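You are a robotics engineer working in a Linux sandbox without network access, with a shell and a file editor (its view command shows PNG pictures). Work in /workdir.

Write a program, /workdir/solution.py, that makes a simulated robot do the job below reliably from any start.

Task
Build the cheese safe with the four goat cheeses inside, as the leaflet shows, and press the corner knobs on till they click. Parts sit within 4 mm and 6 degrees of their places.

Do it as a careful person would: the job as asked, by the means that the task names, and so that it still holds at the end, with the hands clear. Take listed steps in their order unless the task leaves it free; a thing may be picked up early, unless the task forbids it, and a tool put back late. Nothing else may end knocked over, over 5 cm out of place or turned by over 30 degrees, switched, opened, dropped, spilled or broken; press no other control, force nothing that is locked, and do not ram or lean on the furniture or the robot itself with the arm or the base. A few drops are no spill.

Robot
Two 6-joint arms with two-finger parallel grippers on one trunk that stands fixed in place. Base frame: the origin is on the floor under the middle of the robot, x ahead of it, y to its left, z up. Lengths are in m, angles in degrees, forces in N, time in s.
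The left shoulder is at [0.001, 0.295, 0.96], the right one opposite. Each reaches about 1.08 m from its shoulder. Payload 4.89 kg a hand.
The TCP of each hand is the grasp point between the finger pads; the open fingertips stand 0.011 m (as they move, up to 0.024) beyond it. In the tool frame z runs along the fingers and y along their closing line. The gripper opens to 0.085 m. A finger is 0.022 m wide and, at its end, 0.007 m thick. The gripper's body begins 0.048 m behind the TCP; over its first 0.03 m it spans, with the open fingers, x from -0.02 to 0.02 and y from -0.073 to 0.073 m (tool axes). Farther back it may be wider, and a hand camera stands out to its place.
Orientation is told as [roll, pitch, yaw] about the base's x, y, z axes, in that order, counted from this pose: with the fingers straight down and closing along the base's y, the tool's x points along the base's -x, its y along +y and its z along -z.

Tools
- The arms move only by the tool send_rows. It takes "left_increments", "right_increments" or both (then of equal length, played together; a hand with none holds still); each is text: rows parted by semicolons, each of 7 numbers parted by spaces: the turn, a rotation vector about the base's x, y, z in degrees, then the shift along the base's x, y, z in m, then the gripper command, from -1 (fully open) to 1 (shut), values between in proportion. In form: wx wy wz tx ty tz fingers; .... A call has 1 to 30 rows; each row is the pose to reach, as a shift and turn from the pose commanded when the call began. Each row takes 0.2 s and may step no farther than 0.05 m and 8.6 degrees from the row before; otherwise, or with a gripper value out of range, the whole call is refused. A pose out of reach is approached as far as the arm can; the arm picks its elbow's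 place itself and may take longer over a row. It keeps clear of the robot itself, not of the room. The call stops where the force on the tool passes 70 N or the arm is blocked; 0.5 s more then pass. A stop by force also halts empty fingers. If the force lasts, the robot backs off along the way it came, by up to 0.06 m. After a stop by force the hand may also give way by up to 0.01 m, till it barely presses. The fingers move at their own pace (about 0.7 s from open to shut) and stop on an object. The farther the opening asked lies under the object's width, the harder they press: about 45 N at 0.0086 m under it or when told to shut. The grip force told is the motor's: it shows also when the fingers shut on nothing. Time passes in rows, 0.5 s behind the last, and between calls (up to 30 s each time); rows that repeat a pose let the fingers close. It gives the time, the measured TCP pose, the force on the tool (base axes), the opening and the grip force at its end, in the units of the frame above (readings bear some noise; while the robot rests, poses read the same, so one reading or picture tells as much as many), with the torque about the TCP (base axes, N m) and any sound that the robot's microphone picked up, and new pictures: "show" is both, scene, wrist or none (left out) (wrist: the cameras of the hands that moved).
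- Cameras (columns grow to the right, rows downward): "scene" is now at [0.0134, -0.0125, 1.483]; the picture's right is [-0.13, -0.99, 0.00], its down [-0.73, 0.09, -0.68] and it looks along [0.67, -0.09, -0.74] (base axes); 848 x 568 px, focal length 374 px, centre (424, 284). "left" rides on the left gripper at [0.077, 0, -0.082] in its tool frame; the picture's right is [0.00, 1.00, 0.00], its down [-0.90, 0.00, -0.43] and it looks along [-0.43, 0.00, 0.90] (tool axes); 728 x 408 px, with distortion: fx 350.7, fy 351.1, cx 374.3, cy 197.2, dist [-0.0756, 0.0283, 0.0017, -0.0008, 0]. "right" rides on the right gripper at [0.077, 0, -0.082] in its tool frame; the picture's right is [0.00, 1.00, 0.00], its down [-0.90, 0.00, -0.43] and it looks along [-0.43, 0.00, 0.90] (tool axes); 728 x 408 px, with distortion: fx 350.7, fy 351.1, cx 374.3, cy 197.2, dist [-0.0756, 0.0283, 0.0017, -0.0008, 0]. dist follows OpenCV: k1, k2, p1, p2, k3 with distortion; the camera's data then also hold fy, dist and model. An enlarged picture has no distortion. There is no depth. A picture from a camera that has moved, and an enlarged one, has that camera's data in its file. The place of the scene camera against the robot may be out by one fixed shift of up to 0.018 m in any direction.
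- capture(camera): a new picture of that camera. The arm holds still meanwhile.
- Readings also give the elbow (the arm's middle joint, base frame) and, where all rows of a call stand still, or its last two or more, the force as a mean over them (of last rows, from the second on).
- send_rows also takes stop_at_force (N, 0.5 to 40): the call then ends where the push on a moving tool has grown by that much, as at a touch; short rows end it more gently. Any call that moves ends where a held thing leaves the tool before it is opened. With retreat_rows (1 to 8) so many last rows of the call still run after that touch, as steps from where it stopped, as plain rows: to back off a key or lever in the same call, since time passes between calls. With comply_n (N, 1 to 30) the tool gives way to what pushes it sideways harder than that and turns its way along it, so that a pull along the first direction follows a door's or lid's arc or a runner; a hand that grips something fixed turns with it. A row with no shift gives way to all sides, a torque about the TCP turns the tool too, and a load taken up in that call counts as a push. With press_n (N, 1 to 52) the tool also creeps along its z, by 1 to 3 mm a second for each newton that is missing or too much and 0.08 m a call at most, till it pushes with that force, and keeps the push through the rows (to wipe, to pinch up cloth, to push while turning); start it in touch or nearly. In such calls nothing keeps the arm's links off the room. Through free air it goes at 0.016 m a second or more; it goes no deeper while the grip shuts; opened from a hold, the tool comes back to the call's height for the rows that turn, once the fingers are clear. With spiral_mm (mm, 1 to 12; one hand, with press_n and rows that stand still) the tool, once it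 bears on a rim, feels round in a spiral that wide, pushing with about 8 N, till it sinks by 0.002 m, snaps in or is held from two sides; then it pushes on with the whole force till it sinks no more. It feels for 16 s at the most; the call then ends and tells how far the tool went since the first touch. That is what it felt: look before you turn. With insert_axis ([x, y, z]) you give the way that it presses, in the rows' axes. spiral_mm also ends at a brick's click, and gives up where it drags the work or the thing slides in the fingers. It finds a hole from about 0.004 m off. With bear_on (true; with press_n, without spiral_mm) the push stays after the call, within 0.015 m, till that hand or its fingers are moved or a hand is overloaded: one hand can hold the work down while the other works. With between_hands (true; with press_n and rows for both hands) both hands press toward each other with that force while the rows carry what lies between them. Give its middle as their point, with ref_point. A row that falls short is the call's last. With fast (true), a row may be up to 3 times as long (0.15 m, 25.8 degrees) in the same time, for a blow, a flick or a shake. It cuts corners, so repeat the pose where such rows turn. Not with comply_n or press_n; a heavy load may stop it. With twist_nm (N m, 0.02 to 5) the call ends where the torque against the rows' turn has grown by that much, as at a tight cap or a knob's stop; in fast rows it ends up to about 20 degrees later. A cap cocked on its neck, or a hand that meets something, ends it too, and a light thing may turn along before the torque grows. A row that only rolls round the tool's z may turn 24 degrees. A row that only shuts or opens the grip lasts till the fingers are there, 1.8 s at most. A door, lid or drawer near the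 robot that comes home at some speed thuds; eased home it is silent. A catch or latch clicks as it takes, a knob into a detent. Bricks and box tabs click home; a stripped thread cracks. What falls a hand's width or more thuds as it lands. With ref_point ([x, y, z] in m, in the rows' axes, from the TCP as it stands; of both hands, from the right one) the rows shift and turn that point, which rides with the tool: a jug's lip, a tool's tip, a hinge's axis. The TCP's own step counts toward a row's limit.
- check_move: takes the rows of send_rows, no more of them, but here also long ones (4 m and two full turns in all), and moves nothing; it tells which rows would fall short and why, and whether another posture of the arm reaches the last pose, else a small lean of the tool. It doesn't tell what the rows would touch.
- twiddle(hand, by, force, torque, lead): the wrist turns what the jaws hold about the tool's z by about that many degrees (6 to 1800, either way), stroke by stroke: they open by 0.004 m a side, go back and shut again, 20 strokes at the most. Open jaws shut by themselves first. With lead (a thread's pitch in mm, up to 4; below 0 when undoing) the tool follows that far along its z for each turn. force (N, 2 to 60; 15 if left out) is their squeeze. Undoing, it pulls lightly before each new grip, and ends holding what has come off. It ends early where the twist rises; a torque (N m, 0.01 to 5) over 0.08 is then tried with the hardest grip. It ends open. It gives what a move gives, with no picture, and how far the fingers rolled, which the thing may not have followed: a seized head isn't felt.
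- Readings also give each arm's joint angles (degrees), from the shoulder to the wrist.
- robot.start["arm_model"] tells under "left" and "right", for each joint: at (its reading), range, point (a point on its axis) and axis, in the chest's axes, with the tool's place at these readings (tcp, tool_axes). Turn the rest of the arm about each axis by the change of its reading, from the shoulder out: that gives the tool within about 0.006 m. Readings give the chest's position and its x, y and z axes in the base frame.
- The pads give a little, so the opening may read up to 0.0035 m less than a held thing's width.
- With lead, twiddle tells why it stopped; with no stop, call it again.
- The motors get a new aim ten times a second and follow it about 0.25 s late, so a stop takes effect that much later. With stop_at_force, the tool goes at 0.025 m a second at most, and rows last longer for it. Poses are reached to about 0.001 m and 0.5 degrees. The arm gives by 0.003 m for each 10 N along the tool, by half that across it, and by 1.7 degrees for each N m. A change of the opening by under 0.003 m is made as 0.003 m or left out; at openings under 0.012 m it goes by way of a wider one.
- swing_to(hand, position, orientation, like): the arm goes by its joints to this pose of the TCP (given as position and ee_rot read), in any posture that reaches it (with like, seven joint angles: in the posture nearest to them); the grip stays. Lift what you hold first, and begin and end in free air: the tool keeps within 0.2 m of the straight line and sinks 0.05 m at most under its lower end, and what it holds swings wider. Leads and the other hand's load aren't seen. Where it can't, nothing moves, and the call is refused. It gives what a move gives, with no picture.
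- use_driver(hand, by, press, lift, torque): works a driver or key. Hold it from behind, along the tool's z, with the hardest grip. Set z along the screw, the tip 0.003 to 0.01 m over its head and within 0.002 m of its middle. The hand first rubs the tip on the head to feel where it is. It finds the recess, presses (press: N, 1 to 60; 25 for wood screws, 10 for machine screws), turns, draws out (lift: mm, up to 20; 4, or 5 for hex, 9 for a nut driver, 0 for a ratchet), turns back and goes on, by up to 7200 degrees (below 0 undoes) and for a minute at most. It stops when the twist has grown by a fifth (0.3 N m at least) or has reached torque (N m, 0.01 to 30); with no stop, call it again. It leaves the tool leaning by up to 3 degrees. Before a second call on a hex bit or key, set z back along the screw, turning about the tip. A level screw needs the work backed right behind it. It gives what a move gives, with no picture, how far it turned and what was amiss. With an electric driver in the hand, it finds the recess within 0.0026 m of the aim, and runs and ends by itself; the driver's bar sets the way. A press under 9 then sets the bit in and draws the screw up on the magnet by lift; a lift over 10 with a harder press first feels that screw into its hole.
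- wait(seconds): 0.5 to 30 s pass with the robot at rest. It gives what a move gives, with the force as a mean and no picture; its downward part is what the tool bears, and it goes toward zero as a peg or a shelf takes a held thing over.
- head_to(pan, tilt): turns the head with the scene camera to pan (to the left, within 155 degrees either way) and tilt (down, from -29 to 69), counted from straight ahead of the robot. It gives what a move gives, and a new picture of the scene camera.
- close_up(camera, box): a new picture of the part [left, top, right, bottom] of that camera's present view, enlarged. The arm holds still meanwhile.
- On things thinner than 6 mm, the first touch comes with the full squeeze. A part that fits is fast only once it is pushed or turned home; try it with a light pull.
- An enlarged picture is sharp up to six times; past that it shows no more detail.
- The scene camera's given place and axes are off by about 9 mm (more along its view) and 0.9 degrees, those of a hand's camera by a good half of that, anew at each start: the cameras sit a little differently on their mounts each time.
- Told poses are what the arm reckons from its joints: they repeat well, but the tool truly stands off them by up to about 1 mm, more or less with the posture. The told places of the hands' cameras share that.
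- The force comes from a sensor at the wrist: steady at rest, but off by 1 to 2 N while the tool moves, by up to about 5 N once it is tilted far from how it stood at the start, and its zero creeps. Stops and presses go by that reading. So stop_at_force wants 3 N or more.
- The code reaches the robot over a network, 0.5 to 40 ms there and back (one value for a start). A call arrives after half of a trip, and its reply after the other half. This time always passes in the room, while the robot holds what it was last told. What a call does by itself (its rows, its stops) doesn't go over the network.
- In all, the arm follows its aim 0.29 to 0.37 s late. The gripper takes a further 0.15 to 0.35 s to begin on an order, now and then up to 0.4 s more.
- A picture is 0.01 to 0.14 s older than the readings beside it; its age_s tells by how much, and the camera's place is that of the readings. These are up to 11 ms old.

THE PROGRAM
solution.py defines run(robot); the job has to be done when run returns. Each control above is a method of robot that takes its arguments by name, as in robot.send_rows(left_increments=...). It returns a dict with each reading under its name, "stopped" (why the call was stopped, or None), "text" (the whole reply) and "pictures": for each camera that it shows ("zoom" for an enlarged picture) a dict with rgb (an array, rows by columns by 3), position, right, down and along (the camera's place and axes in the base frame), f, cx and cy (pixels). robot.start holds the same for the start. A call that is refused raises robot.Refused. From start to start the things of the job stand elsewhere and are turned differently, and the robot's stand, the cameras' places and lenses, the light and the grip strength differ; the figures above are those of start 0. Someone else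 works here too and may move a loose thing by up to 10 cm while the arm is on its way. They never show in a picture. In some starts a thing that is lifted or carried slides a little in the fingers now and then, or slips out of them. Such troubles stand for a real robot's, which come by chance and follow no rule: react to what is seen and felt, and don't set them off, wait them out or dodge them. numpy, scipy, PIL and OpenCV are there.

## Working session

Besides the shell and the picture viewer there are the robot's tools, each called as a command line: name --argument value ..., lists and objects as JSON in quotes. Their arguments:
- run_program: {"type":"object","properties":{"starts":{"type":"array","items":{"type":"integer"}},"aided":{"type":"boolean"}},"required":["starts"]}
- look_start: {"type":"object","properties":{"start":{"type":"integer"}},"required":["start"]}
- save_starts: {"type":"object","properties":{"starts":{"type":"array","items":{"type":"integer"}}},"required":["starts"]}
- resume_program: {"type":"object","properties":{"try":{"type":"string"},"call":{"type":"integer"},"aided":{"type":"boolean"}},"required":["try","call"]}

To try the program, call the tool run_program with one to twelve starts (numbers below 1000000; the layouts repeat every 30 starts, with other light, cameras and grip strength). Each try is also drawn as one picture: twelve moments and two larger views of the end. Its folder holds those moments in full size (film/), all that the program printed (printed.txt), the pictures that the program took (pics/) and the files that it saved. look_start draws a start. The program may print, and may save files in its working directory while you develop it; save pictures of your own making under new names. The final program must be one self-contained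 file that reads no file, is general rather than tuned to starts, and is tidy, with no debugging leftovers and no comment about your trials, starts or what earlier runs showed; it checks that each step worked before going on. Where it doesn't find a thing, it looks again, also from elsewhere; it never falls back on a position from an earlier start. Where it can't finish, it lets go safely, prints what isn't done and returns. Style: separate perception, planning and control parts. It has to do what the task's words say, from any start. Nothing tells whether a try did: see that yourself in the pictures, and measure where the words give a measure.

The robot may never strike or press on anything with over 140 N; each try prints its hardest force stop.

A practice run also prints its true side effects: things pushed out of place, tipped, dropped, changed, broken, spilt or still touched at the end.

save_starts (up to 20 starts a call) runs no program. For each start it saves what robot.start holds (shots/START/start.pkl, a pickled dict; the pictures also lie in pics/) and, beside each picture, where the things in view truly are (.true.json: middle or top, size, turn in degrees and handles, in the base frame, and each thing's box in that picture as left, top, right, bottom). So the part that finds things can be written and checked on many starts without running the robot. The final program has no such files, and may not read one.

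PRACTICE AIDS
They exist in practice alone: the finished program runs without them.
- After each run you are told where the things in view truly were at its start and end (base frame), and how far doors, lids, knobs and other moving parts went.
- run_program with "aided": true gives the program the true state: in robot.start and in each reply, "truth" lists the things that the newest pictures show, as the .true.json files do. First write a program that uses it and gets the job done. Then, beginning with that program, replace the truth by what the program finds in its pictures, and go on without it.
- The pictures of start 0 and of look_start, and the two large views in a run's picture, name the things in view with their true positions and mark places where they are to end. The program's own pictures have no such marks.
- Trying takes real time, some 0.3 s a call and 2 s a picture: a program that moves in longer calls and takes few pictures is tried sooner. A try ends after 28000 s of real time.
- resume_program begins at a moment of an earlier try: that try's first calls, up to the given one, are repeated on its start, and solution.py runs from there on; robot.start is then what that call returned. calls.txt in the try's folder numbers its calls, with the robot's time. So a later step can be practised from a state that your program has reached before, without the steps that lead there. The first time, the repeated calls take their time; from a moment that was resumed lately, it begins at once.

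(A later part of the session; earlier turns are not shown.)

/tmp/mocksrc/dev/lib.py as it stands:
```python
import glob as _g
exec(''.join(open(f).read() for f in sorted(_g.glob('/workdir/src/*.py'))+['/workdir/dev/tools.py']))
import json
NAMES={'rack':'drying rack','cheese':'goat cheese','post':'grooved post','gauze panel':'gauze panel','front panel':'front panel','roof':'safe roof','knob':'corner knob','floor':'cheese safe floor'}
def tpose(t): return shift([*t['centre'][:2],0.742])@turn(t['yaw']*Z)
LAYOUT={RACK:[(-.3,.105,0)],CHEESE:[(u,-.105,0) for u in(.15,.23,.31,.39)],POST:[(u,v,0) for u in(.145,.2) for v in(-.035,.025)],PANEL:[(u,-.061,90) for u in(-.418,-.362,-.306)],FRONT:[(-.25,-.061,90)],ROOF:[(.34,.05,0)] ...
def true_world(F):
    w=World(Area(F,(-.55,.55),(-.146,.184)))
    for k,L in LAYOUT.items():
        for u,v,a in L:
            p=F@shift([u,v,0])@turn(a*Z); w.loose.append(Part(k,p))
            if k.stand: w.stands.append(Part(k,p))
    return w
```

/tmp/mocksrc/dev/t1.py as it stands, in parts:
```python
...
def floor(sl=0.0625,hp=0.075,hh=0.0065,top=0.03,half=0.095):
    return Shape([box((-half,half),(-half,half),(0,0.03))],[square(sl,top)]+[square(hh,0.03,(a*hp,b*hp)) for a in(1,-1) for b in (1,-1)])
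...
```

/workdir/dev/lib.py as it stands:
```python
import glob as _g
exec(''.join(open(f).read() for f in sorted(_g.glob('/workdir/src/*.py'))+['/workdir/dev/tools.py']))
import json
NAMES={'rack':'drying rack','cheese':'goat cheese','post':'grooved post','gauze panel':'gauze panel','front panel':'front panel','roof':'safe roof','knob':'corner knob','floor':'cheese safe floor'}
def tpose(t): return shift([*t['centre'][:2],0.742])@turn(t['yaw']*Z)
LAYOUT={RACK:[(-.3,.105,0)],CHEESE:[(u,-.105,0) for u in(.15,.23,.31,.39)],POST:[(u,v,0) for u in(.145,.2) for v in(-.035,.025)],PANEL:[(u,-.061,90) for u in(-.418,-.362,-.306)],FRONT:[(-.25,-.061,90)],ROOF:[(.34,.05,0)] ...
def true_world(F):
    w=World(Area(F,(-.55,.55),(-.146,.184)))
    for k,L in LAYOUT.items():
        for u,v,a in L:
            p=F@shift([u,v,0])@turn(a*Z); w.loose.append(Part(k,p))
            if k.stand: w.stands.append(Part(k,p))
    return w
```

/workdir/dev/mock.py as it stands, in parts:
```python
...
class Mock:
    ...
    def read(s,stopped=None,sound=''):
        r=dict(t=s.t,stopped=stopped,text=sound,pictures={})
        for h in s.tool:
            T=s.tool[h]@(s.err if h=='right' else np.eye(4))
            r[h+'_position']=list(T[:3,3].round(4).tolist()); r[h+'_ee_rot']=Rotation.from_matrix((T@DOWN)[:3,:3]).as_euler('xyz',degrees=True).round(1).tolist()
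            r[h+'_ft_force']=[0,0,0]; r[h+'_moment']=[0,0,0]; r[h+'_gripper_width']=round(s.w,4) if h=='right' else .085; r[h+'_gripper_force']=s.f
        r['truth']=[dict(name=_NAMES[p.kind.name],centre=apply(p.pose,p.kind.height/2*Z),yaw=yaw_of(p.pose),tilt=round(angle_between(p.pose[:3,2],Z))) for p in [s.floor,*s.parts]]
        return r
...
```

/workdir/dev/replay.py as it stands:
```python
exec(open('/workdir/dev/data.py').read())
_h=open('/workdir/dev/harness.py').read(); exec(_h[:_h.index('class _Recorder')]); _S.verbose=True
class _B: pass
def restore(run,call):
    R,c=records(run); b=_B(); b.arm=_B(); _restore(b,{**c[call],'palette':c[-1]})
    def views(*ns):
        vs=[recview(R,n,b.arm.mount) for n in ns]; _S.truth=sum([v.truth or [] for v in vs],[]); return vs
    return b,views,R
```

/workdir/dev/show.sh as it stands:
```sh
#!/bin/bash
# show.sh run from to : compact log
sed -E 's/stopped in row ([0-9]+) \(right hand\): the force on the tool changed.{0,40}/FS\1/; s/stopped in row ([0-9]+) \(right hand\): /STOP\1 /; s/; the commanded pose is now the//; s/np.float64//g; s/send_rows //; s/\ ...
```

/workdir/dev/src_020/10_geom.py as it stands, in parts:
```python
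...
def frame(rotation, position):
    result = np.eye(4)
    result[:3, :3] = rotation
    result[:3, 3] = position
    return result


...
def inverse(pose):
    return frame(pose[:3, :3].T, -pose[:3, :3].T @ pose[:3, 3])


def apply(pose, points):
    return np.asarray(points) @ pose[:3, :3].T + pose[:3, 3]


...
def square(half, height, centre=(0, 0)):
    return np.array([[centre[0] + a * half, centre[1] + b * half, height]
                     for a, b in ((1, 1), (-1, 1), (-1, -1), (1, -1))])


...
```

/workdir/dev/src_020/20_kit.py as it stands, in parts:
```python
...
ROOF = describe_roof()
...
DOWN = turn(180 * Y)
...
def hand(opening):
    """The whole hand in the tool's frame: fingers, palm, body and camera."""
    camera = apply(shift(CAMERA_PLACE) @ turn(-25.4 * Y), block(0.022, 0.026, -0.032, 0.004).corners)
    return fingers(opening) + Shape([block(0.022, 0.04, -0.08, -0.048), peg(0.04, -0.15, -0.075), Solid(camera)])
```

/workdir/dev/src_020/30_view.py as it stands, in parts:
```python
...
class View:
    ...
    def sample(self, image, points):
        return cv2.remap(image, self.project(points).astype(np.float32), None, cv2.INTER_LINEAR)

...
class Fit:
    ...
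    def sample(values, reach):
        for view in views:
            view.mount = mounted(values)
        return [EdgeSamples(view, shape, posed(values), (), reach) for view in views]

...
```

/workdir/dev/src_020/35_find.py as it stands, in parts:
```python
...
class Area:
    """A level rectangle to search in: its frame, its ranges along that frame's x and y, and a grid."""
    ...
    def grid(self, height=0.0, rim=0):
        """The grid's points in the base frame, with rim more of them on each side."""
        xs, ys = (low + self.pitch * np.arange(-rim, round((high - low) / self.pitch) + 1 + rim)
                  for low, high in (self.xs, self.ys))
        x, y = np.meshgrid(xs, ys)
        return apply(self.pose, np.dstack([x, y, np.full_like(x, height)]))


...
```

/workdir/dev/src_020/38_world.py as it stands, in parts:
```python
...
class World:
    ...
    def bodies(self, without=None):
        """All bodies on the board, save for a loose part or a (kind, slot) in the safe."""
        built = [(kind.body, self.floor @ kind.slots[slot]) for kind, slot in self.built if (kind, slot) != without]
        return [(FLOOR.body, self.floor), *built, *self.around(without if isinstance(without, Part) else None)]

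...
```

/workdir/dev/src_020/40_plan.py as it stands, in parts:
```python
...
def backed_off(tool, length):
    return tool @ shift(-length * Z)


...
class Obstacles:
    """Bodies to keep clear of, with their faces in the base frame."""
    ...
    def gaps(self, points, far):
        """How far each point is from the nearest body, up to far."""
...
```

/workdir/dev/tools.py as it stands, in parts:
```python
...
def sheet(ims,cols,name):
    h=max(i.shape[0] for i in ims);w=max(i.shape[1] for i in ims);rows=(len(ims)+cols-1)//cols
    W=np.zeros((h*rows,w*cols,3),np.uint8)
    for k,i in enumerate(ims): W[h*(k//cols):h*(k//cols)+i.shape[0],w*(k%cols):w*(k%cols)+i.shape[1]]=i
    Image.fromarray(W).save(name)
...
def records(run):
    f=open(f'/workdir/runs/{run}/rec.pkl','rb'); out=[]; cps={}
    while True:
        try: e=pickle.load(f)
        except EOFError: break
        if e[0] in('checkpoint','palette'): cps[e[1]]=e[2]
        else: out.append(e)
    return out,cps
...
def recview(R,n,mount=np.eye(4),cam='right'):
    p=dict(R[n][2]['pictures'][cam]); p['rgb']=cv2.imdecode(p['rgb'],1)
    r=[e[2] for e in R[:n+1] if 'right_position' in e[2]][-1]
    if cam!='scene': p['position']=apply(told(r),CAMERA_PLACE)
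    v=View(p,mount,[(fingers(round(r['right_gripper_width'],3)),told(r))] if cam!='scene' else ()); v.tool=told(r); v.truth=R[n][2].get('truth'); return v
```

View /workdir/view/a.png

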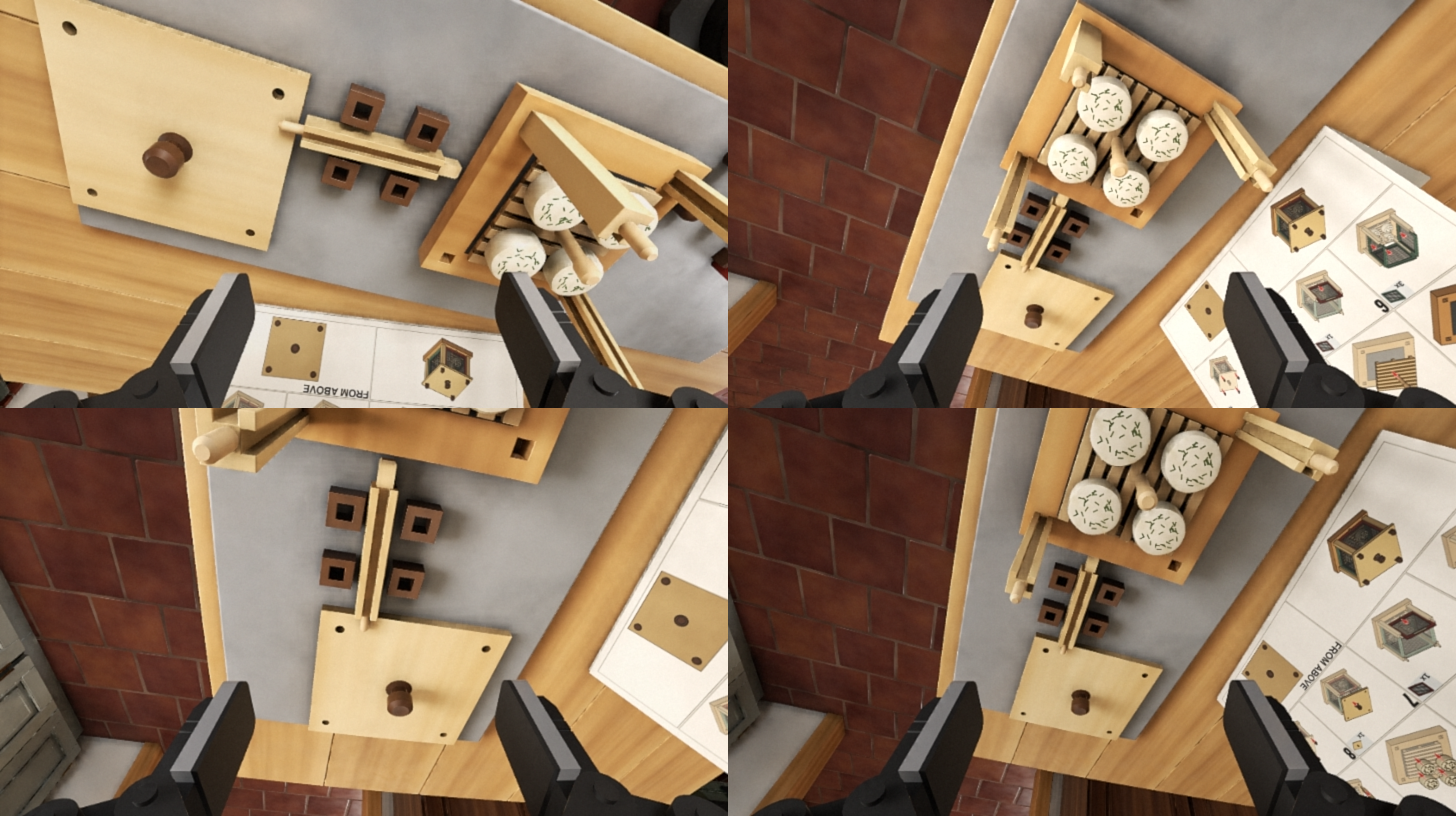

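```bash
cd /workdir; export OMP_NUM_THREADS=1 OPENBLAS_NUM_THREADS=1; cat > /tmp/m1.py <<'E'
exec(open('/workdir/dev/replay.py').read())
R,c=records('020_start349'); print(sorted(c))
for n in (387,480):
    cp=max(k for k in c if k<=n); b,views,R=restore('020_start349',cp); w=b.world
    r=R[n][2]; print(r['text'][:600]); print(R[n][1])
    tool=frame(Rotation.from_euler('xyz',r['right_ee_rot'],degrees=True).as_matrix(),r['right_position'])@DOWN
    for back in (0,-.005,-.01,-.02):
        t=backed_off(tool,back)
        P=apply(t,hand(round(r['right_gripper_width'],3)).skin); g=Obstacles(w.bodies()).gaps(P,.05); i=g.argmin()
        print(back,g.min(),'tool pt',apply(inverse(t),P[i]),'floor',apply(inverse(w.floor),P[i]))
    roof=apply(inverse(tool)@w.floor@ROOF.slots[0],ROOF.body.skin); d=np.hypot(roof[:,0],roof[:,1]); print(roof[np.argsort(d)[:3]])
    print(apply(inverse(tool)@w.floor,square(.095,.152)))
E
python /tmp/m1.py
```

```text
[-1, 16, 25, 44, 54, 63, 85, 95, 105, 125, 136, 145, 166, 176, 186, 195, 204, 245, 254, 294, 303, 343, 352, 372, 467, 505, 514, 536, 547, 569]
t: 786.8
left_position: [0.3504, 0.5502, 1.1999]
left_ee_rot: [0.1, 0.1, 0.0]
left_ft_force: [0.1, 0.2, -0.2]
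left_moment: [-0.04, 0.01, -0.01]
left_gripper_width: 0.042
left_gripper_force: 0.1
left_joint angles: [-48.9, -26.6, 0.0, 101.5, 75.0, 90.1, -49.0]
left_elbow: [-0.0599, 0.2719, 1.3399]
right_position: [0.6866, -0.2224, 0.8071]
right_ee_rot: [0.1, -15.3, -44.8]
right_ft_force: [0.6, 0.9, 1.6]
right_moment: [-0.11, 0.08, -0.04]
right_gripper_width: 0.0321
right_gripper_force: 0.0
right_joint angles: [10.4, 35.1, 0.0, 101.0, 145.1, 102.5, 54.2]
right_elbow: [0.2989, -0.369, 1.308]
right
{'right_increments': '-0.33646 -0.14895 0.06674 0.00348 -0.00375 -0.01894 0.24706;-0.33646 -0.14895 0.06674 0.00704 -0.00733 -0.03725 0.24706;-0.33646 -0.14895 0.06674 0.01003 -0.01034 -0.05268 0.24706', 'stop_at_force': 4}
0 0.009157608044907839 tool pt [-0.04   0.    -0.075] floor [-0.1042 -0.0565  0.1467]
-0.005 0.007838285998802763 tool pt [-0.04   0.    -0.075] floor [-0.1028 -0.0565  0.1419]
-0.01 0.007134498276937906 tool pt [0.011  0.016  0.0235] floor [-0.1248 -0.0404  0.0286]
-0.02 0.005757415936421761 tool pt [-0.011  -0.023   0.0235] floor [-0.1008 -0.0793  0.0247]
[[-0.0489 -0.0044 -0.0728]
 [-0.0489  0.0102 -0.0728]
 [-0.0508 -0.0044 -0.0798]]
[[-0.234   0.1507 -0.0271]
 [-0.0508  0.1515 -0.0772]
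 [-0.0501 -0.0385 -0.0778]
 [-0.2333 -0.0393 -0.0276]]
t: 981.8
left_position: [0.3503, 0.55, 1.2001]
left_ee_rot: [0.1, 0.1, 0.0]
left_ft_force: [-0.3, -0.1, 0.3]
left_moment: [0.02, -0.06, -0.01]
left_gripper_width: 0.042
left_gripper_force: 0.0
left_joint angles: [-48.9, -26.6, 0.0, 101.5, 75.0, 90.1, -49.0]
left_elbow: [-0.0599, 0.2719, 1.3399]
right_position: [0.6451, -0.2389, 0.8135]
right_ee_rot: [-0.3, -5.2, -30.0]
right_ft_force: [0.5, 0.8, 2.3]
right_moment: [-0.12, 0.02, 0.02]
right_gripper_width: 0.0381
right_gripper_force: 0.1
right_joint angles: [5.9, 29.8, 0.0, 106.1, 140.0, 93.3, 35.7]
right_elbow: [0.269, -0.3911, 1.329]
right joi
{'right_increments': '0.05221 -0.05901 0.00647 0.00186 -0.00082 -0.01979 0.10588;0.05221 -0.05901 0.00647 0.00330 -0.00165 -0.03872 0.10588;0.05221 -0.05901 0.00647 0.00451 -0.00235 -0.05466 0.10588', 'stop_at_force': 4}
0 0.013674383796292156 tool pt [-0.037  -0.0153 -0.075 ] floor [-0.1087 -0.1036  0.1484]
-0.005 0.013229604015132734 tool pt [-0.037  -0.0153 -0.075 ] floor [-0.1082 -0.1036  0.1434]
-0.01 0.012784824233973424 tool pt [-0.037  -0.0153 -0.075 ] floor [-0.1078 -0.1035  0.1384]
-0.02 0.01409025268760733 tool pt [-0.0353 -0.0177 -0.0891] floor [-0.1091 -0.1063  0.1423]
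[[-0.0522 -0.0104 -0.0723]
 [-0.0534 -0.0057 -0.0722]
 [-0.0531 -0.0105 -0.0822]]
[[-0.284   0.1247 -0.0569]
 [-0.101   0.1732 -0.0738]
 [-0.0527 -0.0105 -0.0773]
 [-0.2356 -0.059  -0.0603]]
```

```bash
cd /workdir; export OMP_NUM_THREADS=1 OPENBLAS_NUM_THREADS=1; cat > /tmp/m1.py <<'E'
exec(open('/workdir/dev/replay.py').read())
R,c=records('020_start349')
for n in (387,480):
    for k in (n-2,n-1,n,n+1):
        r=R[k][2]; print(k,r['right_position'],r['right_ft_force'],r['right_moment'])
    print(R[n][2]['text'][600:1500])
E
python /tmp/m1.py; cat dev/x_hand.py | head -40; ls runs/020_start349/film
```

```text
385 [0.6832, -0.2186, 0.8231] [-0.3, 0.4, 0.5] [-0.05, -0.02, -0.01]

def _pan(tilt=45):
    T=[t for t in _S.truth if 'panel' in t['name'] and (t['tilt']>tilt or t['centre'][2]>0.85)]; print('   panel',[(t['centre'],t['yaw'],t['tilt']) for t in T]); return T
def _say(tag,a): print(tag,a.side,a.reading('position'),a.reading('ee_rot'),'w',a.width,a.reading('gripper_force'),'F',a.reading('ft_force'),a.reading('moment'),a.reading('joint angles'),a.readings['stopped'])
def _plan(world,planner,pose,kl):
    best=None
    for c,spin in [((x,0,z),0) for x in(-.03,0,.03) for z in(.006,.111)]+[((x,0,z),90) for x in(-.0626,.0626) for z in(.03,.0585,.087)]:
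        for face in(1,-1):
            for flip in(0,180):
                g=shift(c)@turn(face*90*X)@turn((spin+flip)*Z)@DOWN; g=backed_off(g,fingertip(.012)-0.0)
                T=pose@g
                if T[2,2]>-0.5: continue
                gap=planner.clearance(np.array([raised(T,.003),backed_off(T,.03),backed_off(T,.06)]),hand(.024).skin,planner.obstacles())
                score=gap[0]+gap[1]+gap[2]+.003*(spin==0)
                if best is None or score>best[0]: best=(score,g,c,spin,gap)
    print(best[2:]); return best[1]
def _meet(world,planner,kl,gr):
    place=apply(world.board.pose,(-.3,.03,.27)); out=[]
    head=np.degrees(np.arctan2(*(place-kl.shoulder)[1::-1]))+15
    for side in(1,-1):
        for z in(.03,.0585,.087):
            for flip in(0,180):
                gl=backed_off(shift((side*.0626,0,z))@turn(side*90*Y)@turn(flip*Z)@DOWN,fingertip(.007)-.012)
                sep=min(Obstacles([(hand(.024),gr)]).gaps(apply(gl,hand(.05).skin),.05).min(),.02)
                for roll in np.arange(-180,180,15):
                    L=shift(place)@turn(head*Z)@turn(90*Y)@turn(roll*Z); R=L@inverse(gl)@gr
                    if kl.solve(L)[0]>.02 and planner.kinematics.solve(R)[0]>.02 and sep>.008:
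                        out.append((angle_between(R[:3,2],-Z)+.05*abs(kl.solve(L)[1]-head)+.05*abs(planner.kinematics.solve(R)[1])-200*sep,gl,L,R,sep,roll))
    b=min(out,key=lambda o:o[0]); print('meet',b[0],b[4:]); return b[1:4]
def _build(self):
    self.survey(); arm,world=self.arm,self.world; F=world.floor
    left=Arm(self.robot,'left'); kl=Kinematics.__new__(Kinematics); kl.__dict__.update(self.kinematics.__dict__); kl.shoulder=kl.shoulder*(1,-1,1); kl.offset*=-1
    world.lose(min(world.loose_parts(PANEL),key=lambda p:distance(p.pose,F@shift((-.362,-.061,0)))))
    C=shift((0.715,-0.008,0.7455))@turn(-46*Z); pose=C@turn(-90*X)@shift(-0.0585*Z); part=Part(PANEL,pose)
    g=_plan(world,self.planner,pose,kl); T=pose@g; world.loose.append(part)
    self.travel(backed_off(T,0.06),0.024,self.planner.obstacles()); arm.look()
    arm.play(backed_off(T,0.012)); arm.play(*steps(backed_off(T,0.012),backed_off(T,-0.005),0.0015),stop_at_force=3)
    print('tips over board',(arm.pose[2,3]-fingertip(arm.width))-0.742); _say('down',arm); arm.look()
    arm.set_opening(0.0); _say('pinch',arm); arm.look()
    gr=inverse(pose)@arm.pose; job=Job(part,0,gr,None)
00_0s.png
01_48s.png
02_87s.png
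03_131s.png
04_197s.png
05_277s.png
06_387s.png
07_539s.png
08_756s.png
09_887s.png
10_1043s.png
11_1168s.pngTraceback (most recent call last):
  File "/tmp/m1.py", line 5, in <module>
    r=R[k][2]; print(k,r['right_position'],r['right_ft_force'],r['right_moment'])
                       ~^^^^^^^^^^^^^^^^^^
KeyError: 'right_position'
```

```bash
cd /workdir; export OMP_NUM_THREADS=1 OPENBLAS_NUM_THREADS=1; cat > /tmp/m1.py <<'E'
exec(open('/workdir/dev/replay.py').read())
R,c=records('020_start349')
for n in (387,480):
    for k in (n-2,n,n+1):
        r=R[k][2]; print(k,r['right_position'],r['right_ft_force'],r['right_moment'])
    print(R[n][2]['text'][600:1500])
im=[cv2.imread(f'/workdir/runs/020_start349/film/{n}.png') for n in ('08_756s','09_887s','10_1043s','07_539s')]; print(im[0].shape)
sheet(im,2,'/workdir/view/a.png')
E
python /tmp/m1.py
```

```text
385 [0.6832, -0.2186, 0.8231] [-0.3, 0.4, 0.5] [-0.05, -0.02, -0.01]
387 [0.6866, -0.2224, 0.8071] [0.6, 0.9, 1.6] [-0.11, 0.08, -0.04]
388 [0.6832, -0.219, 0.8229] [0.3, 0.0, 0.3] [0.03, 0.03, -0.03]
 joints allow a turn about the tool's z of: [120.0, -230.0]
chest position: [-0.0, 0.0, 0.9601]
chest axes: [[1.0, 0.0, 0.0], [0.0, 1.0, 0.0], [0.0, 0.0, 1.0]]
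head pan, tilt: [-8.9, 46.9]
stopped in row 2 (right hand): the force on the tool changed by as much as was asked; the commanded pose now lies on the row's line, as far along as the tool got
478 [0.6436, -0.2386, 0.8262] [0.4, 1.3, 1.0] [-0.18, 0.06, -0.01]
480 [0.6451, -0.2389, 0.8135] [0.5, 0.8, 2.3] [-0.12, 0.02, 0.02]
481 [0.6444, -0.239, 0.8266] [0.2, 0.8, 0.8] [-0.11, 0.05, 0.0]
nts allow a turn about the tool's z of: [140.0, -210.0]
chest position: [-0.0, 0.0, 0.9601]
chest axes: [[1.0, 0.0, 0.0], [0.0, 1.0, 0.0], [0.0, 0.0, 1.0]]
head pan, tilt: [-8.9, 46.9]
stopped in row 2 (right hand): the force on the tool changed by as much as was asked; the commanded pose now lies on the row's line, as far along as the tool got
(400, 640, 3)
```

View /workdir/view/a.png

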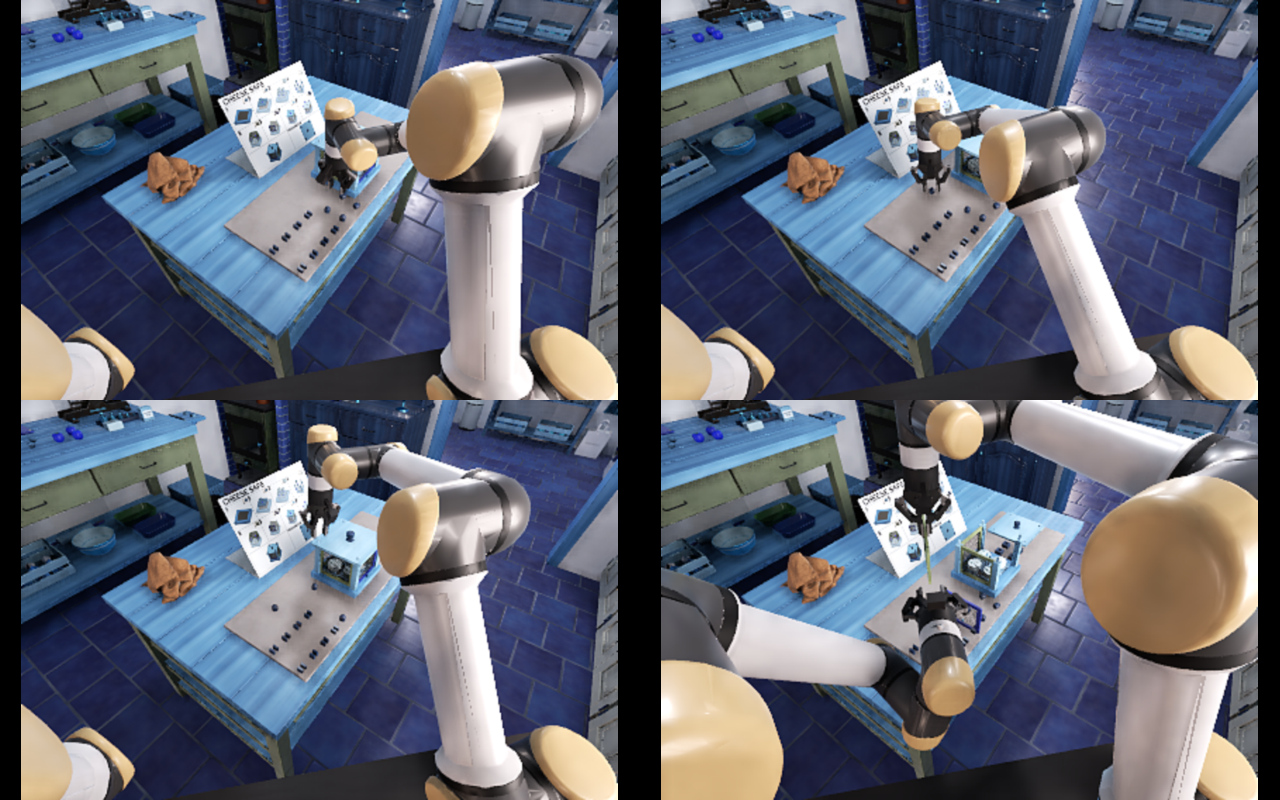

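```bash
cd /workdir; export OMP_NUM_THREADS=1 OPENBLAS_NUM_THREADS=1; cat dev/data.py | head -30; cat > /tmp/m2.py <<'E'
exec(open('/workdir/dev/replay.py').read())
import glob
out=[]
edge=np.vstack([np.linspace(a,b,96) for h in (.147,.157) for a,b in zip(square(.095,h),np.roll(square(.095,h),1,0))])
for run in sorted(glob.glob('/workdir/runs/01[2-9]*')+glob.glob('/workdir/runs/02*')):
    run=run.split('/')[-1]
    try: R,c=records(run)
    except Exception as e: continue
    for n,e in enumerate(R):
        if e[0]!='send_rows' or 'right_increments' not in e[1]: continue
        ks=[k for k in c if 0<=k<=n]
        if not ks: continue
        s=c[max(ks)]
        if ('roof',0) not in [tuple(x) for x in s['built']]: continue
        r=e[2]; tool=frame(Rotation.from_euler('xyz',r['right_ee_rot'],degrees=True).as_matrix(),r['right_position'])@DOWN
        P=apply(inverse(tool)@s['floor'],edge); P=P[(P[:,2]<-.07)&(P[:,2]>-.2)]
        if len(P):
            d=np.hypot(P[:,0],P[:,1]); i=d.argmin()
            if d[i]<.075: out.append((run,n,P[i],d[i],bool(r['stopped'])))
for o in sorted(out,key=lambda o:o[3])[:40]: print(o)
E
python /tmp/m2.py
```

```text
exec(open('/workdir/dev/lib.py').read())
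def wview(p,M=np.eye(4)):
    p=loadpic(p)
    T=p['tool'] if 'tool' in p else frame(Rotation.from_euler('xyz',p['rot'],degrees=True).as_matrix(),p['tcp'])@DOWN
    v=View(p,M,[(fingers(round(p.get('width',0.085),3)),T)]); v.tool=T; v.truth=p.get('truth'); return v
def floor_of(tr): return tpose([t for t in tr if 'floor' in t['name']][0])
def load006(s):
    vs=[wview(f'/workdir/runs/006_start{s}/{n}.pkl') for n in('s0','s1','s2')]
    F=floor_of(sum([v.truth for v in vs],[]))
    def posed(v): return F@shift(v[:3])@turn(v[3:6])
    def mounted(v): return shift(v[6:9])@turn(v[9:])
    def sample(v,r):
        for w in vs: w.mount=mounted(v)
        return [EdgeSamples(w,FLOOR.shape,posed(v),(),r) for w in vs]
    v,q,l=adjust(sample,lambda v,g:g.predicted(posed(v),g.view.told@mounted(v)),(.0007,.0007,.0005,.2,.2,.3,.006,.006,.006,.7,.7,.7),(0.02,0.012,0.005,0.002,0.001))
    for w in vs: w.mount=mounted(v)
    near={n:wview(f'/workdir/runs/006_start{s}/{n}.pkl',mounted(v)) for n in('post','pan','knob','rack','ch1','ch2','ch3','ch4')}
    return levelled(posed(v)),vs,near
def load008(s):
    R,c=records(f'008_start{s}'); st=c[12]
    return st['floor'],[recview(R,n,st['mount']) for n in(4,6,8,10,12)],R,c
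SURVEYS=[os.path.basename(p) for p in sorted(glob.glob('/workdir/runs/0*_start*')) if os.path.basename(p)[:3] in('008','010','011') or os.path.basename(p) in('009_start304','009_start306')]
def survey_views(run):
    """Raw wrist views of a recorded survey (mount = identity), the true floor, and the records."""
    R,c=records(run); n=5 if run[:3] in('008','009') else 9
    idx=[i for i,e in enumerate(R) if e[0]=='capture' and e[1]['camera']=='right'][:n]
    tr=sum([R[i][2].get('truth') or [] for i in idx],[])
    return [recview(R,i) for i in idx],floor_of(tr),R
def true_mount(vs,F):
    def posed(v): return F@shift(v[:3])@turn(v[3:6])
('013_start335', 284, array([-0.042 , -0.0012, -0.1161]), np.float64(0.04206033732185371), True)
('013_start335', 285, array([-0.0428, -0.0008, -0.0714]), np.float64(0.04277366201717682), False)
('013_start335', 283, array([-0.0445, -0.0001, -0.1016]), np.float64(0.04448798002168541), False)
('020_start349', 387, array([-0.0489, -0.0005, -0.0728]), np.float64(0.04890275148910851), True)
('012_start330', 194, array([ 0.0275,  0.0433, -0.075 ]), np.float64(0.051269405521511026), False)
('013_start335', 243, array([-0.0514, -0.0003, -0.1102]), np.float64(0.05137835741449652), False)
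('013_start335', 244, array([-0.0517, -0.0003, -0.1102]), np.float64(0.05172750866235478), False)
('012_start329', 193, array([ 0.0239,  0.0469, -0.1152]), np.float64(0.052599793450190654), False)
('012_start324', 186, array([-0.0349,  0.0399, -0.1151]), np.float64(0.052996057494563535), False)
('012_start325', 286, array([-0.0375,  0.0375, -0.1148]), np.float64(0.05302795578701596), False)
('012_start325', 287, array([-0.0375,  0.0375, -0.1149]), np.float64(0.05303436128948906), False)
('012_start324', 185, array([-0.035 ,  0.0399, -0.115 ]), np.float64(0.05306307920779811), False)
('020_start349', 480, array([-0.0522, -0.0104, -0.0723]), np.float64(0.05323130676447383), True)
('012_start329', 192, array([ 0.0241,  0.0475, -0.1145]), np.float64(0.05326200452716989), False)
('012_start326', 201, array([-0.035 ,  0.0403, -0.1171]), np.float64(0.053403320562257925), False)
('012_start326', 202, array([-0.035 ,  0.0404, -0.1171]), np.float64(0.0534776786813451), False)
('012_start332', 517, array([-0.0462, -0.0274, -0.1147]), np.float64(0.053748169961053506), False)
('012_start332', 518, array([-0.0465, -0.0271, -0.1147]), np.float64(0.05380520890523495), False)
('012_start329', 183, array([-0.0384,  0.0377, -0.1146]), np.float64(0.05381066575112959), False)
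('012_start330', 181, array([-0.0382,  0.0379, -0.1159]), np.float64(0.05387144608811137), False)
('012_start330', 182, array([-0.0383,  0.0379, -0.116 ]), np.float64(0.05387787919021337), False)
('012_start329', 184, array([-0.0385,  0.0377, -0.1147]), np.float64(0.053889766751477455), False)
('012_start323', 182, array([-0.0358,  0.0404, -0.1154]), np.float64(0.05396387407220622), False)
('012_start323', 183, array([-0.0358,  0.0404, -0.1155]), np.float64(0.053969646859082274), False)
('012_start322', 174, array([-0.0473,  0.0272, -0.1146]), np.float64(0.05457407585492759), False)
('012_start322', 175, array([-0.0473,  0.0272, -0.1146]), np.float64(0.05457407585492759), False)
('012_start325', 284, array([-0.0381,  0.0391, -0.0702]), np.float64(0.05458529924093085), False)
('012_start326', 199, array([-0.036 ,  0.0415, -0.0729]), np.float64(0.054980086300222344), False)
('012_start330', 179, array([-0.0383,  0.0395, -0.0717]), np.float64(0.0550099512048164), False)
('012_start329', 181, array([-0.0352,  0.0424, -0.0701]), np.float64(0.05504638504963889), False)
('012_start332', 515, array([-0.0472, -0.0288, -0.07  ]), np.float64(0.05528838187395074), False)
('012_start331', 185, array([-0.0442,  0.0332, -0.1152]), np.float64(0.05531734057837758), False)
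('012_start324', 183, array([-0.0309,  0.0459, -0.07  ]), np.float64(0.05535244310719464), False)
('013_start339', 152, array([-0.0554,  0.0006, -0.1137]), np.float64(0.0553688854171762), False)
('012_start331', 186, array([-0.0443,  0.0333, -0.1152]), np.float64(0.05539748337821831), False)
('012_start322', 172, array([-0.0483,  0.0273, -0.0702]), np.float64(0.05544143303358207), False)
('013_start339', 153, array([-0.0555,  0.0006, -0.1138]), np.float64(0.055518635924405466), False)
('012_start328', 208, array([-0.0477,  0.0287, -0.1144]), np.float64(0.05563967726098713), False)
('012_start323', 180, array([-0.0358,  0.0426, -0.0701]), np.float64(0.05565601999629755), False)
('012_start328', 207, array([-0.0478,  0.0288, -0.1142]), np.float64(0.05577299293889339), False)
```

```bash
cd /workdir; export OMP_NUM_THREADS=1 OPENBLAS_NUM_THREADS=1; cat > /tmp/k3.py <<'E'
exec(open('/workdir/dev/data.py').read())
R,c=records(sys.argv[1])
sheet([cv2.imdecode(R[i][2]['pictures'][R[i][1]['camera']]['rgb'],1) for i in map(int,sys.argv[2:])],2,'/workdir/view/a.png')
E
python /tmp/k3.py 020_start349 386 390 479 483; dev/show.sh 020_start349 490 505 | tail -28
```

```text
  option 62.8908 12
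  job knob 1 45 90 -25 128.8023
   #492 1006.6 n8  [0.6373, -0.2444, 0.8268] [0.1, -9.7, 15.1] F [0.5, 0.6, 0.6] w 0.0384 0.1  
 fallen knob rough 0.94 q 0.94 [147.] moved (0.8 -0.0 0.5 mm; 0.5 -3.4 -0.0) uvh [-0.1362 -0.0958  0.0126] tilt 3 yaw 45 err [ 50.6 -33.9   2.9] true tilt 0
   #494 1010.9 n3 f4 [0.6464, -0.2431, 0.7734] [0.0, -9.9, 15.1] F [0.2, 1.1, 0.3] w 0.0384 0.0  
   #495 1012.4 n1  [0.6463, -0.243, 0.7733] [0.0, -9.9, 15.1] F [0.4, 1.2, 0.2] w 0.0195 32.2  
   #496 1017.0 n16  [0.8108, -0.3772, 0.9521] [0.0, -9.9, 15.1] F [0.7, 1.2, 0.1] w 0.0195 32.5  
 held knob q 1.00/123 vs grip (1.1 0.3 -0.1 mm; 1.6 -5.8 0.0) err(232.5 -163.9 163.2; yaw 45.0 tilt 0)
 safe q 0.93/2101 err(0.4 1.5 2.5; yaw 0.1 tilt 0) part vs seat (0.9 -0.8 21.5 mm; 1.6 -5.8 0.0)
   #498 1019.0 n4  [0.8126, -0.3751, 0.9536] [-0.1, -4.0, 15.1] F [0.3, 1.0, 0.4] w 0.0195 31.7  
 held knob q 1.00/123 vs grip (0.2 0.0 -0.1 mm; 0.0 -0.0 0.0) err(215.8 -167.2 181.8; yaw 45.1 tilt 0)
 safe q 0.93/2104 err(0.3 1.5 2.6; yaw 0.1 tilt 0) part vs seat (-0.1 0.4 22.5 mm; -0.0 -0.3 0.0)
   #500 1021.3 n2 f12 [0.813, -0.3753, 0.9312] [0.0, -3.8, 15.1] F [-0.1, 1.0, 0.4] w 0.0195 32.0 FS2
  gap knob (0, 0) 0.0001
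   #501 1023.2 n3  [0.8127, -0.3751, 0.9605] [0.0, -3.8, 15.1] F [0.2, 0.6, 0.7] w 0.0384 0.0  
   #502 1024.9 n1  [0.8127, -0.3751, 0.9606] [0.0, -3.8, 15.1] F [0.7, 0.9, 0.4] w 0.0 25.5  
   #503 1027.4 n2 f38 [0.8137, -0.3753, 0.9484] [-0.3, -4.4, 15.1] F [-0.2, 1.1, 4.2] w 0.0 21.8 FS2snap']
  pressed from above 0.001 Counter({'snap': 1})
   #504 1029.5 n4  [0.809, -0.3768, 1.0017] [-0.1, -3.9, 15.1] F [0.3, 0.8, 0.4] w 0.0381 0.1  
 placed knob 1 q 1.00/135 (0.2 -0.4 -0.1 mm; 0.0 0.0 -0.0) err(270.7 33.2 160.4; yaw 0.2 tilt 0)
== call 505 t 1030 cpu 218 built 15
  job knob 0 0 60 0 134.3903
  option 41.5597 9
  job knob 0 0 45 0 135.1403
  option 39.024 8
  job knob 3 0 60 0 135.9082
  option 37.7883 8
  job knob 3 0 45 0 136.1618
```

View /workdir/view/a.png

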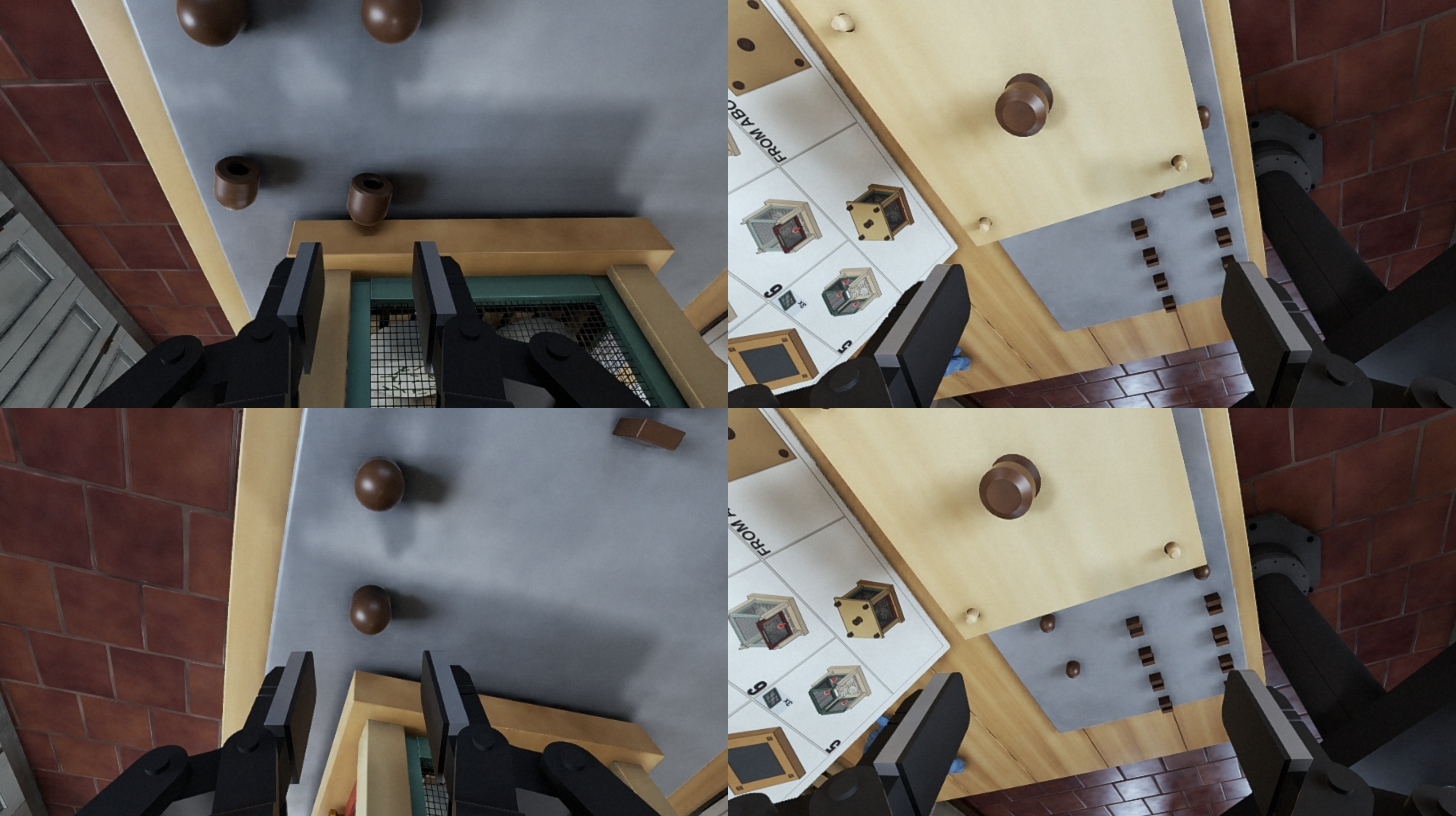

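```bash
cd /workdir; export OMP_NUM_THREADS=1 OPENBLAS_NUM_THREADS=1; cat > /tmp/m3.py <<'E'
exec(open('/workdir/dev/data.py').read())
for n in range(30):
    T=json.load(open(f'/workdir/shots/{n}/pics/000_scene.true.json'))['things']
    F=tpose([t for t in T if 'floor' in t['name']][0])
    o=[t for t in T if not any(k in t['name'] for k in('floor','rack','goat','post','panel','roof','knob'))]
    print(n,[(t['name'][:12],apply(inverse(F),t['centre']).round(3).tolist(),np.round(t['size'],2).tolist()) for t in o])
E
python /tmp/m3.py | cut -c1-420; sed -n 1,177p src/35_find.py | grep -n "class Area" -A32
```

```text
0 []
1 []
2 []
3 []
4 []
5 []
6 []
7 []
8 []
9 []
10 []
11 []
12 []
13 []
14 []
15 []
16 []
17 []
18 []
19 []
20 []
21 []
22 []
23 []
24 []
25 []
26 []
27 []
28 []
29 []
2:class Area:
3-    """A level rectangle to search in: its frame, its ranges along that frame's x and y, and a grid."""
4-
5-    pose: np.ndarray
6-    xs: tuple
7-    ys: tuple
8-    pitch: float = 0.003
9-
10-    def widened(self, along, across, **changes):
11-        return replace(self, xs=np.add(self.xs, (-along, along)), ys=np.add(self.ys, (-across, across)), **changes)
12-
13-    def grid(self, height=0.0, rim=0):
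14-        """The grid's points in the base frame, with rim more of them on each side."""
15-        xs, ys = (low + self.pitch * np.arange(-rim, round((high - low) / self.pitch) + 1 + rim)
16-                  for low, high in (self.xs, self.ys))
17-        x, y = np.meshgrid(xs, ys)
18-        return apply(self.pose, np.dstack([x, y, np.full_like(x, height)]))
19-
20-
21-def rim_points(solid, count=20):
22-    """Points round the solid as seen from above, and the outward direction at each."""
23-    flat = np.unique(solid.corners[:, :2].round(6), axis=0)
24-    ring = flat[ConvexHull(flat).vertices]
25-    sides = np.roll(ring, -1, axis=0) - ring
26-    ends = np.cumsum(np.linalg.norm(sides, axis=1))
27-    marks = (np.arange(count) + 0.5) * ends[-1] / count
28-    index = np.searchsorted(ends, marks)
29-    along = unit(sides[index])
30-    return ring[index] + sides[index] - (ends[index] - marks)[:, None] * along, along[:, ::-1] * (1, -1)
31-
32-
33-def contrasts(kind, views, area, yaws):
34-    """For each turn and each place of the area's grid, how far it stands out the way this kind of part does."""
```

```bash
cd /workdir; export OMP_NUM_THREADS=1 OPENBLAS_NUM_THREADS=1; sed -n 1,75p src/30_view.py; cat > /tmp/m3.py <<'E'
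exec(open('/workdir/dev/replay.py').read())
ims=[]
for run in ('020_start348','020_start349','020_start350','020_start351','018_start346','018_start347','013_start340','013_start341'):
    R,c=records(run); s=c[min(k for k in c if k>0)]
    for n in (10,12):
        v=recview(R,n,s['mount']); rgb=cv2.imdecode(R[n][2]['pictures']['right']['rgb'],1)
        A=Area(s['floor'],(-.45,.45),(.1,.45),.0013); g=A.grid(-.012)[::-1]
        im=np.ascontiguousarray(v.sample(np.float32(rgb),g)).astype(np.uint8)
        for y in (.184,.2,.25,.3): 
            r=int((.45-y)/.0013); im[r,::4]=(0,0,255)
        for x in (-.3,-.2,-.1,0,.1,.2,.3): im[::4,int((x+.45)/.0013)]=(0,255,0)
        if n==10: keep=im
        else: keep=np.where(keep.sum(2,keepdims=True)>0,keep,im)
    ims.append(keep)
sheet(ims,2,'/workdir/view/a.png')
E
python /tmp/m3.py
```

```text
# ======================================================================================
# Perception
# ======================================================================================

class View:
    """A picture, its camera, and the hand that stood in front of the camera."""

    DIRECTIONS = 8
    UNSEEN = -10000  # the pixel of a point that isn't in front of the camera

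    def __init__(self, picture, mount=np.eye(4), hand=()):
        self.rgb = np.asarray(picture["rgb"], np.float32)
        axes = np.column_stack([picture["right"], picture["down"], picture["along"]])
        self.told = frame(Rotation.from_matrix(axes).as_matrix(), picture["position"])
        self.mount = mount
        self.hand = list(hand)
        self.focal = np.array([picture["f"], picture.get("fy", picture["f"])])
        self.middle = np.array([picture["cx"], picture["cy"]]) - 0.5
        self.distortion = picture.get("dist")
        self.size = np.array(self.rgb.shape[1::-1])

    @property
    def pose(self):
        return self.told @ self.mount

    def pixels(self, local):
        """The pixels of points in the camera's frame."""
        depth = np.maximum(local[..., 2], 1e-3)
        x, y = (local[..., 0] / depth).clip(-2, 2), (local[..., 1] / depth).clip(-2, 2)
        if self.distortion is not None:
            k1, k2, p1, p2, k3 = self.distortion
            r2 = x * x + y * y
            scale = 1 + r2 * (k1 + r2 * (k2 + r2 * k3))
            x, y = (x * scale + 2 * p1 * x * y + p2 * (r2 + 2 * x * x),
                    y * scale + p1 * (r2 + 2 * y * y) + 2 * p2 * x * y)
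        pixels = np.stack([x, y], axis=-1) * self.focal + self.middle
        return np.where(local[..., 2:] > 0.01, pixels, self.UNSEEN)

    def project(self, points):
        return self.pixels(apply(inverse(self.pose), points))

    def contains(self, pixels, border=3):
        return ((pixels >= border) & (pixels <= self.size - 1 - border)).all(axis=-1)

    def hidden(self, points, bodies):
        """Whether the hand or one of the bodies, (shape, pose) pairs, hides each point."""
        hidden = np.zeros(len(points), bool)
        eye = self.pose[:3, 3]
        sights = unit(points - eye)
        for shape, pose in [*self.hand, *bodies]:
            toward = shape.middle(pose) - eye
            if (toward @ toward - (sights @ toward) ** 2).min(initial=1) < (shape.radius + 0.001) ** 2:
                back = inverse(pose)
                hidden |= shape.hides(apply(back, points), apply(back, eye), -0.001)
        return hidden

    def channels(self):
        """Brightness and two colour differences, each scaled so that its grain has a slope of about 1."""
        red, green, blue = np.moveaxis(self.rgb, -1, 0)
        channels = np.dstack([(red + green + blue) / 3, red - green, green - blue])
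        slopes = np.gradient(cv2.GaussianBlur(channels, (0, 0), 0.5, sigmaY=1.2), axis=1)[::3, ::3]
        grain = np.percentile(np.abs(slopes), 35, axis=(0, 1)) / 0.454
        return channels / np.maximum(grain, 0.3).astype(np.float32)

    def edge_maps(self):
        """For each direction, how clearly an edge that faces this way passes near each pixel."""
        down, across = np.gradient(cv2.GaussianBlur(self.channels, (0, 0), 0.8), axis=(0, 1))
        slopes = ((across + 1j * down) ** 2).sum(axis=2)
        doubled = np.exp(-2j * np.pi * np.arange(self.DIRECTIONS) / self.DIRECTIONS).astype(np.complex64)
        clear = clarity(np.sqrt(np.abs(slopes)))
        return np.array([cv2.blur(clear * (unit_slopes.real.clip(0) ** 2), (3, 3))
                         for unit_slopes in doubled[:, None, None] * (slopes / (np.abs(slopes) + 1e-6))])
```

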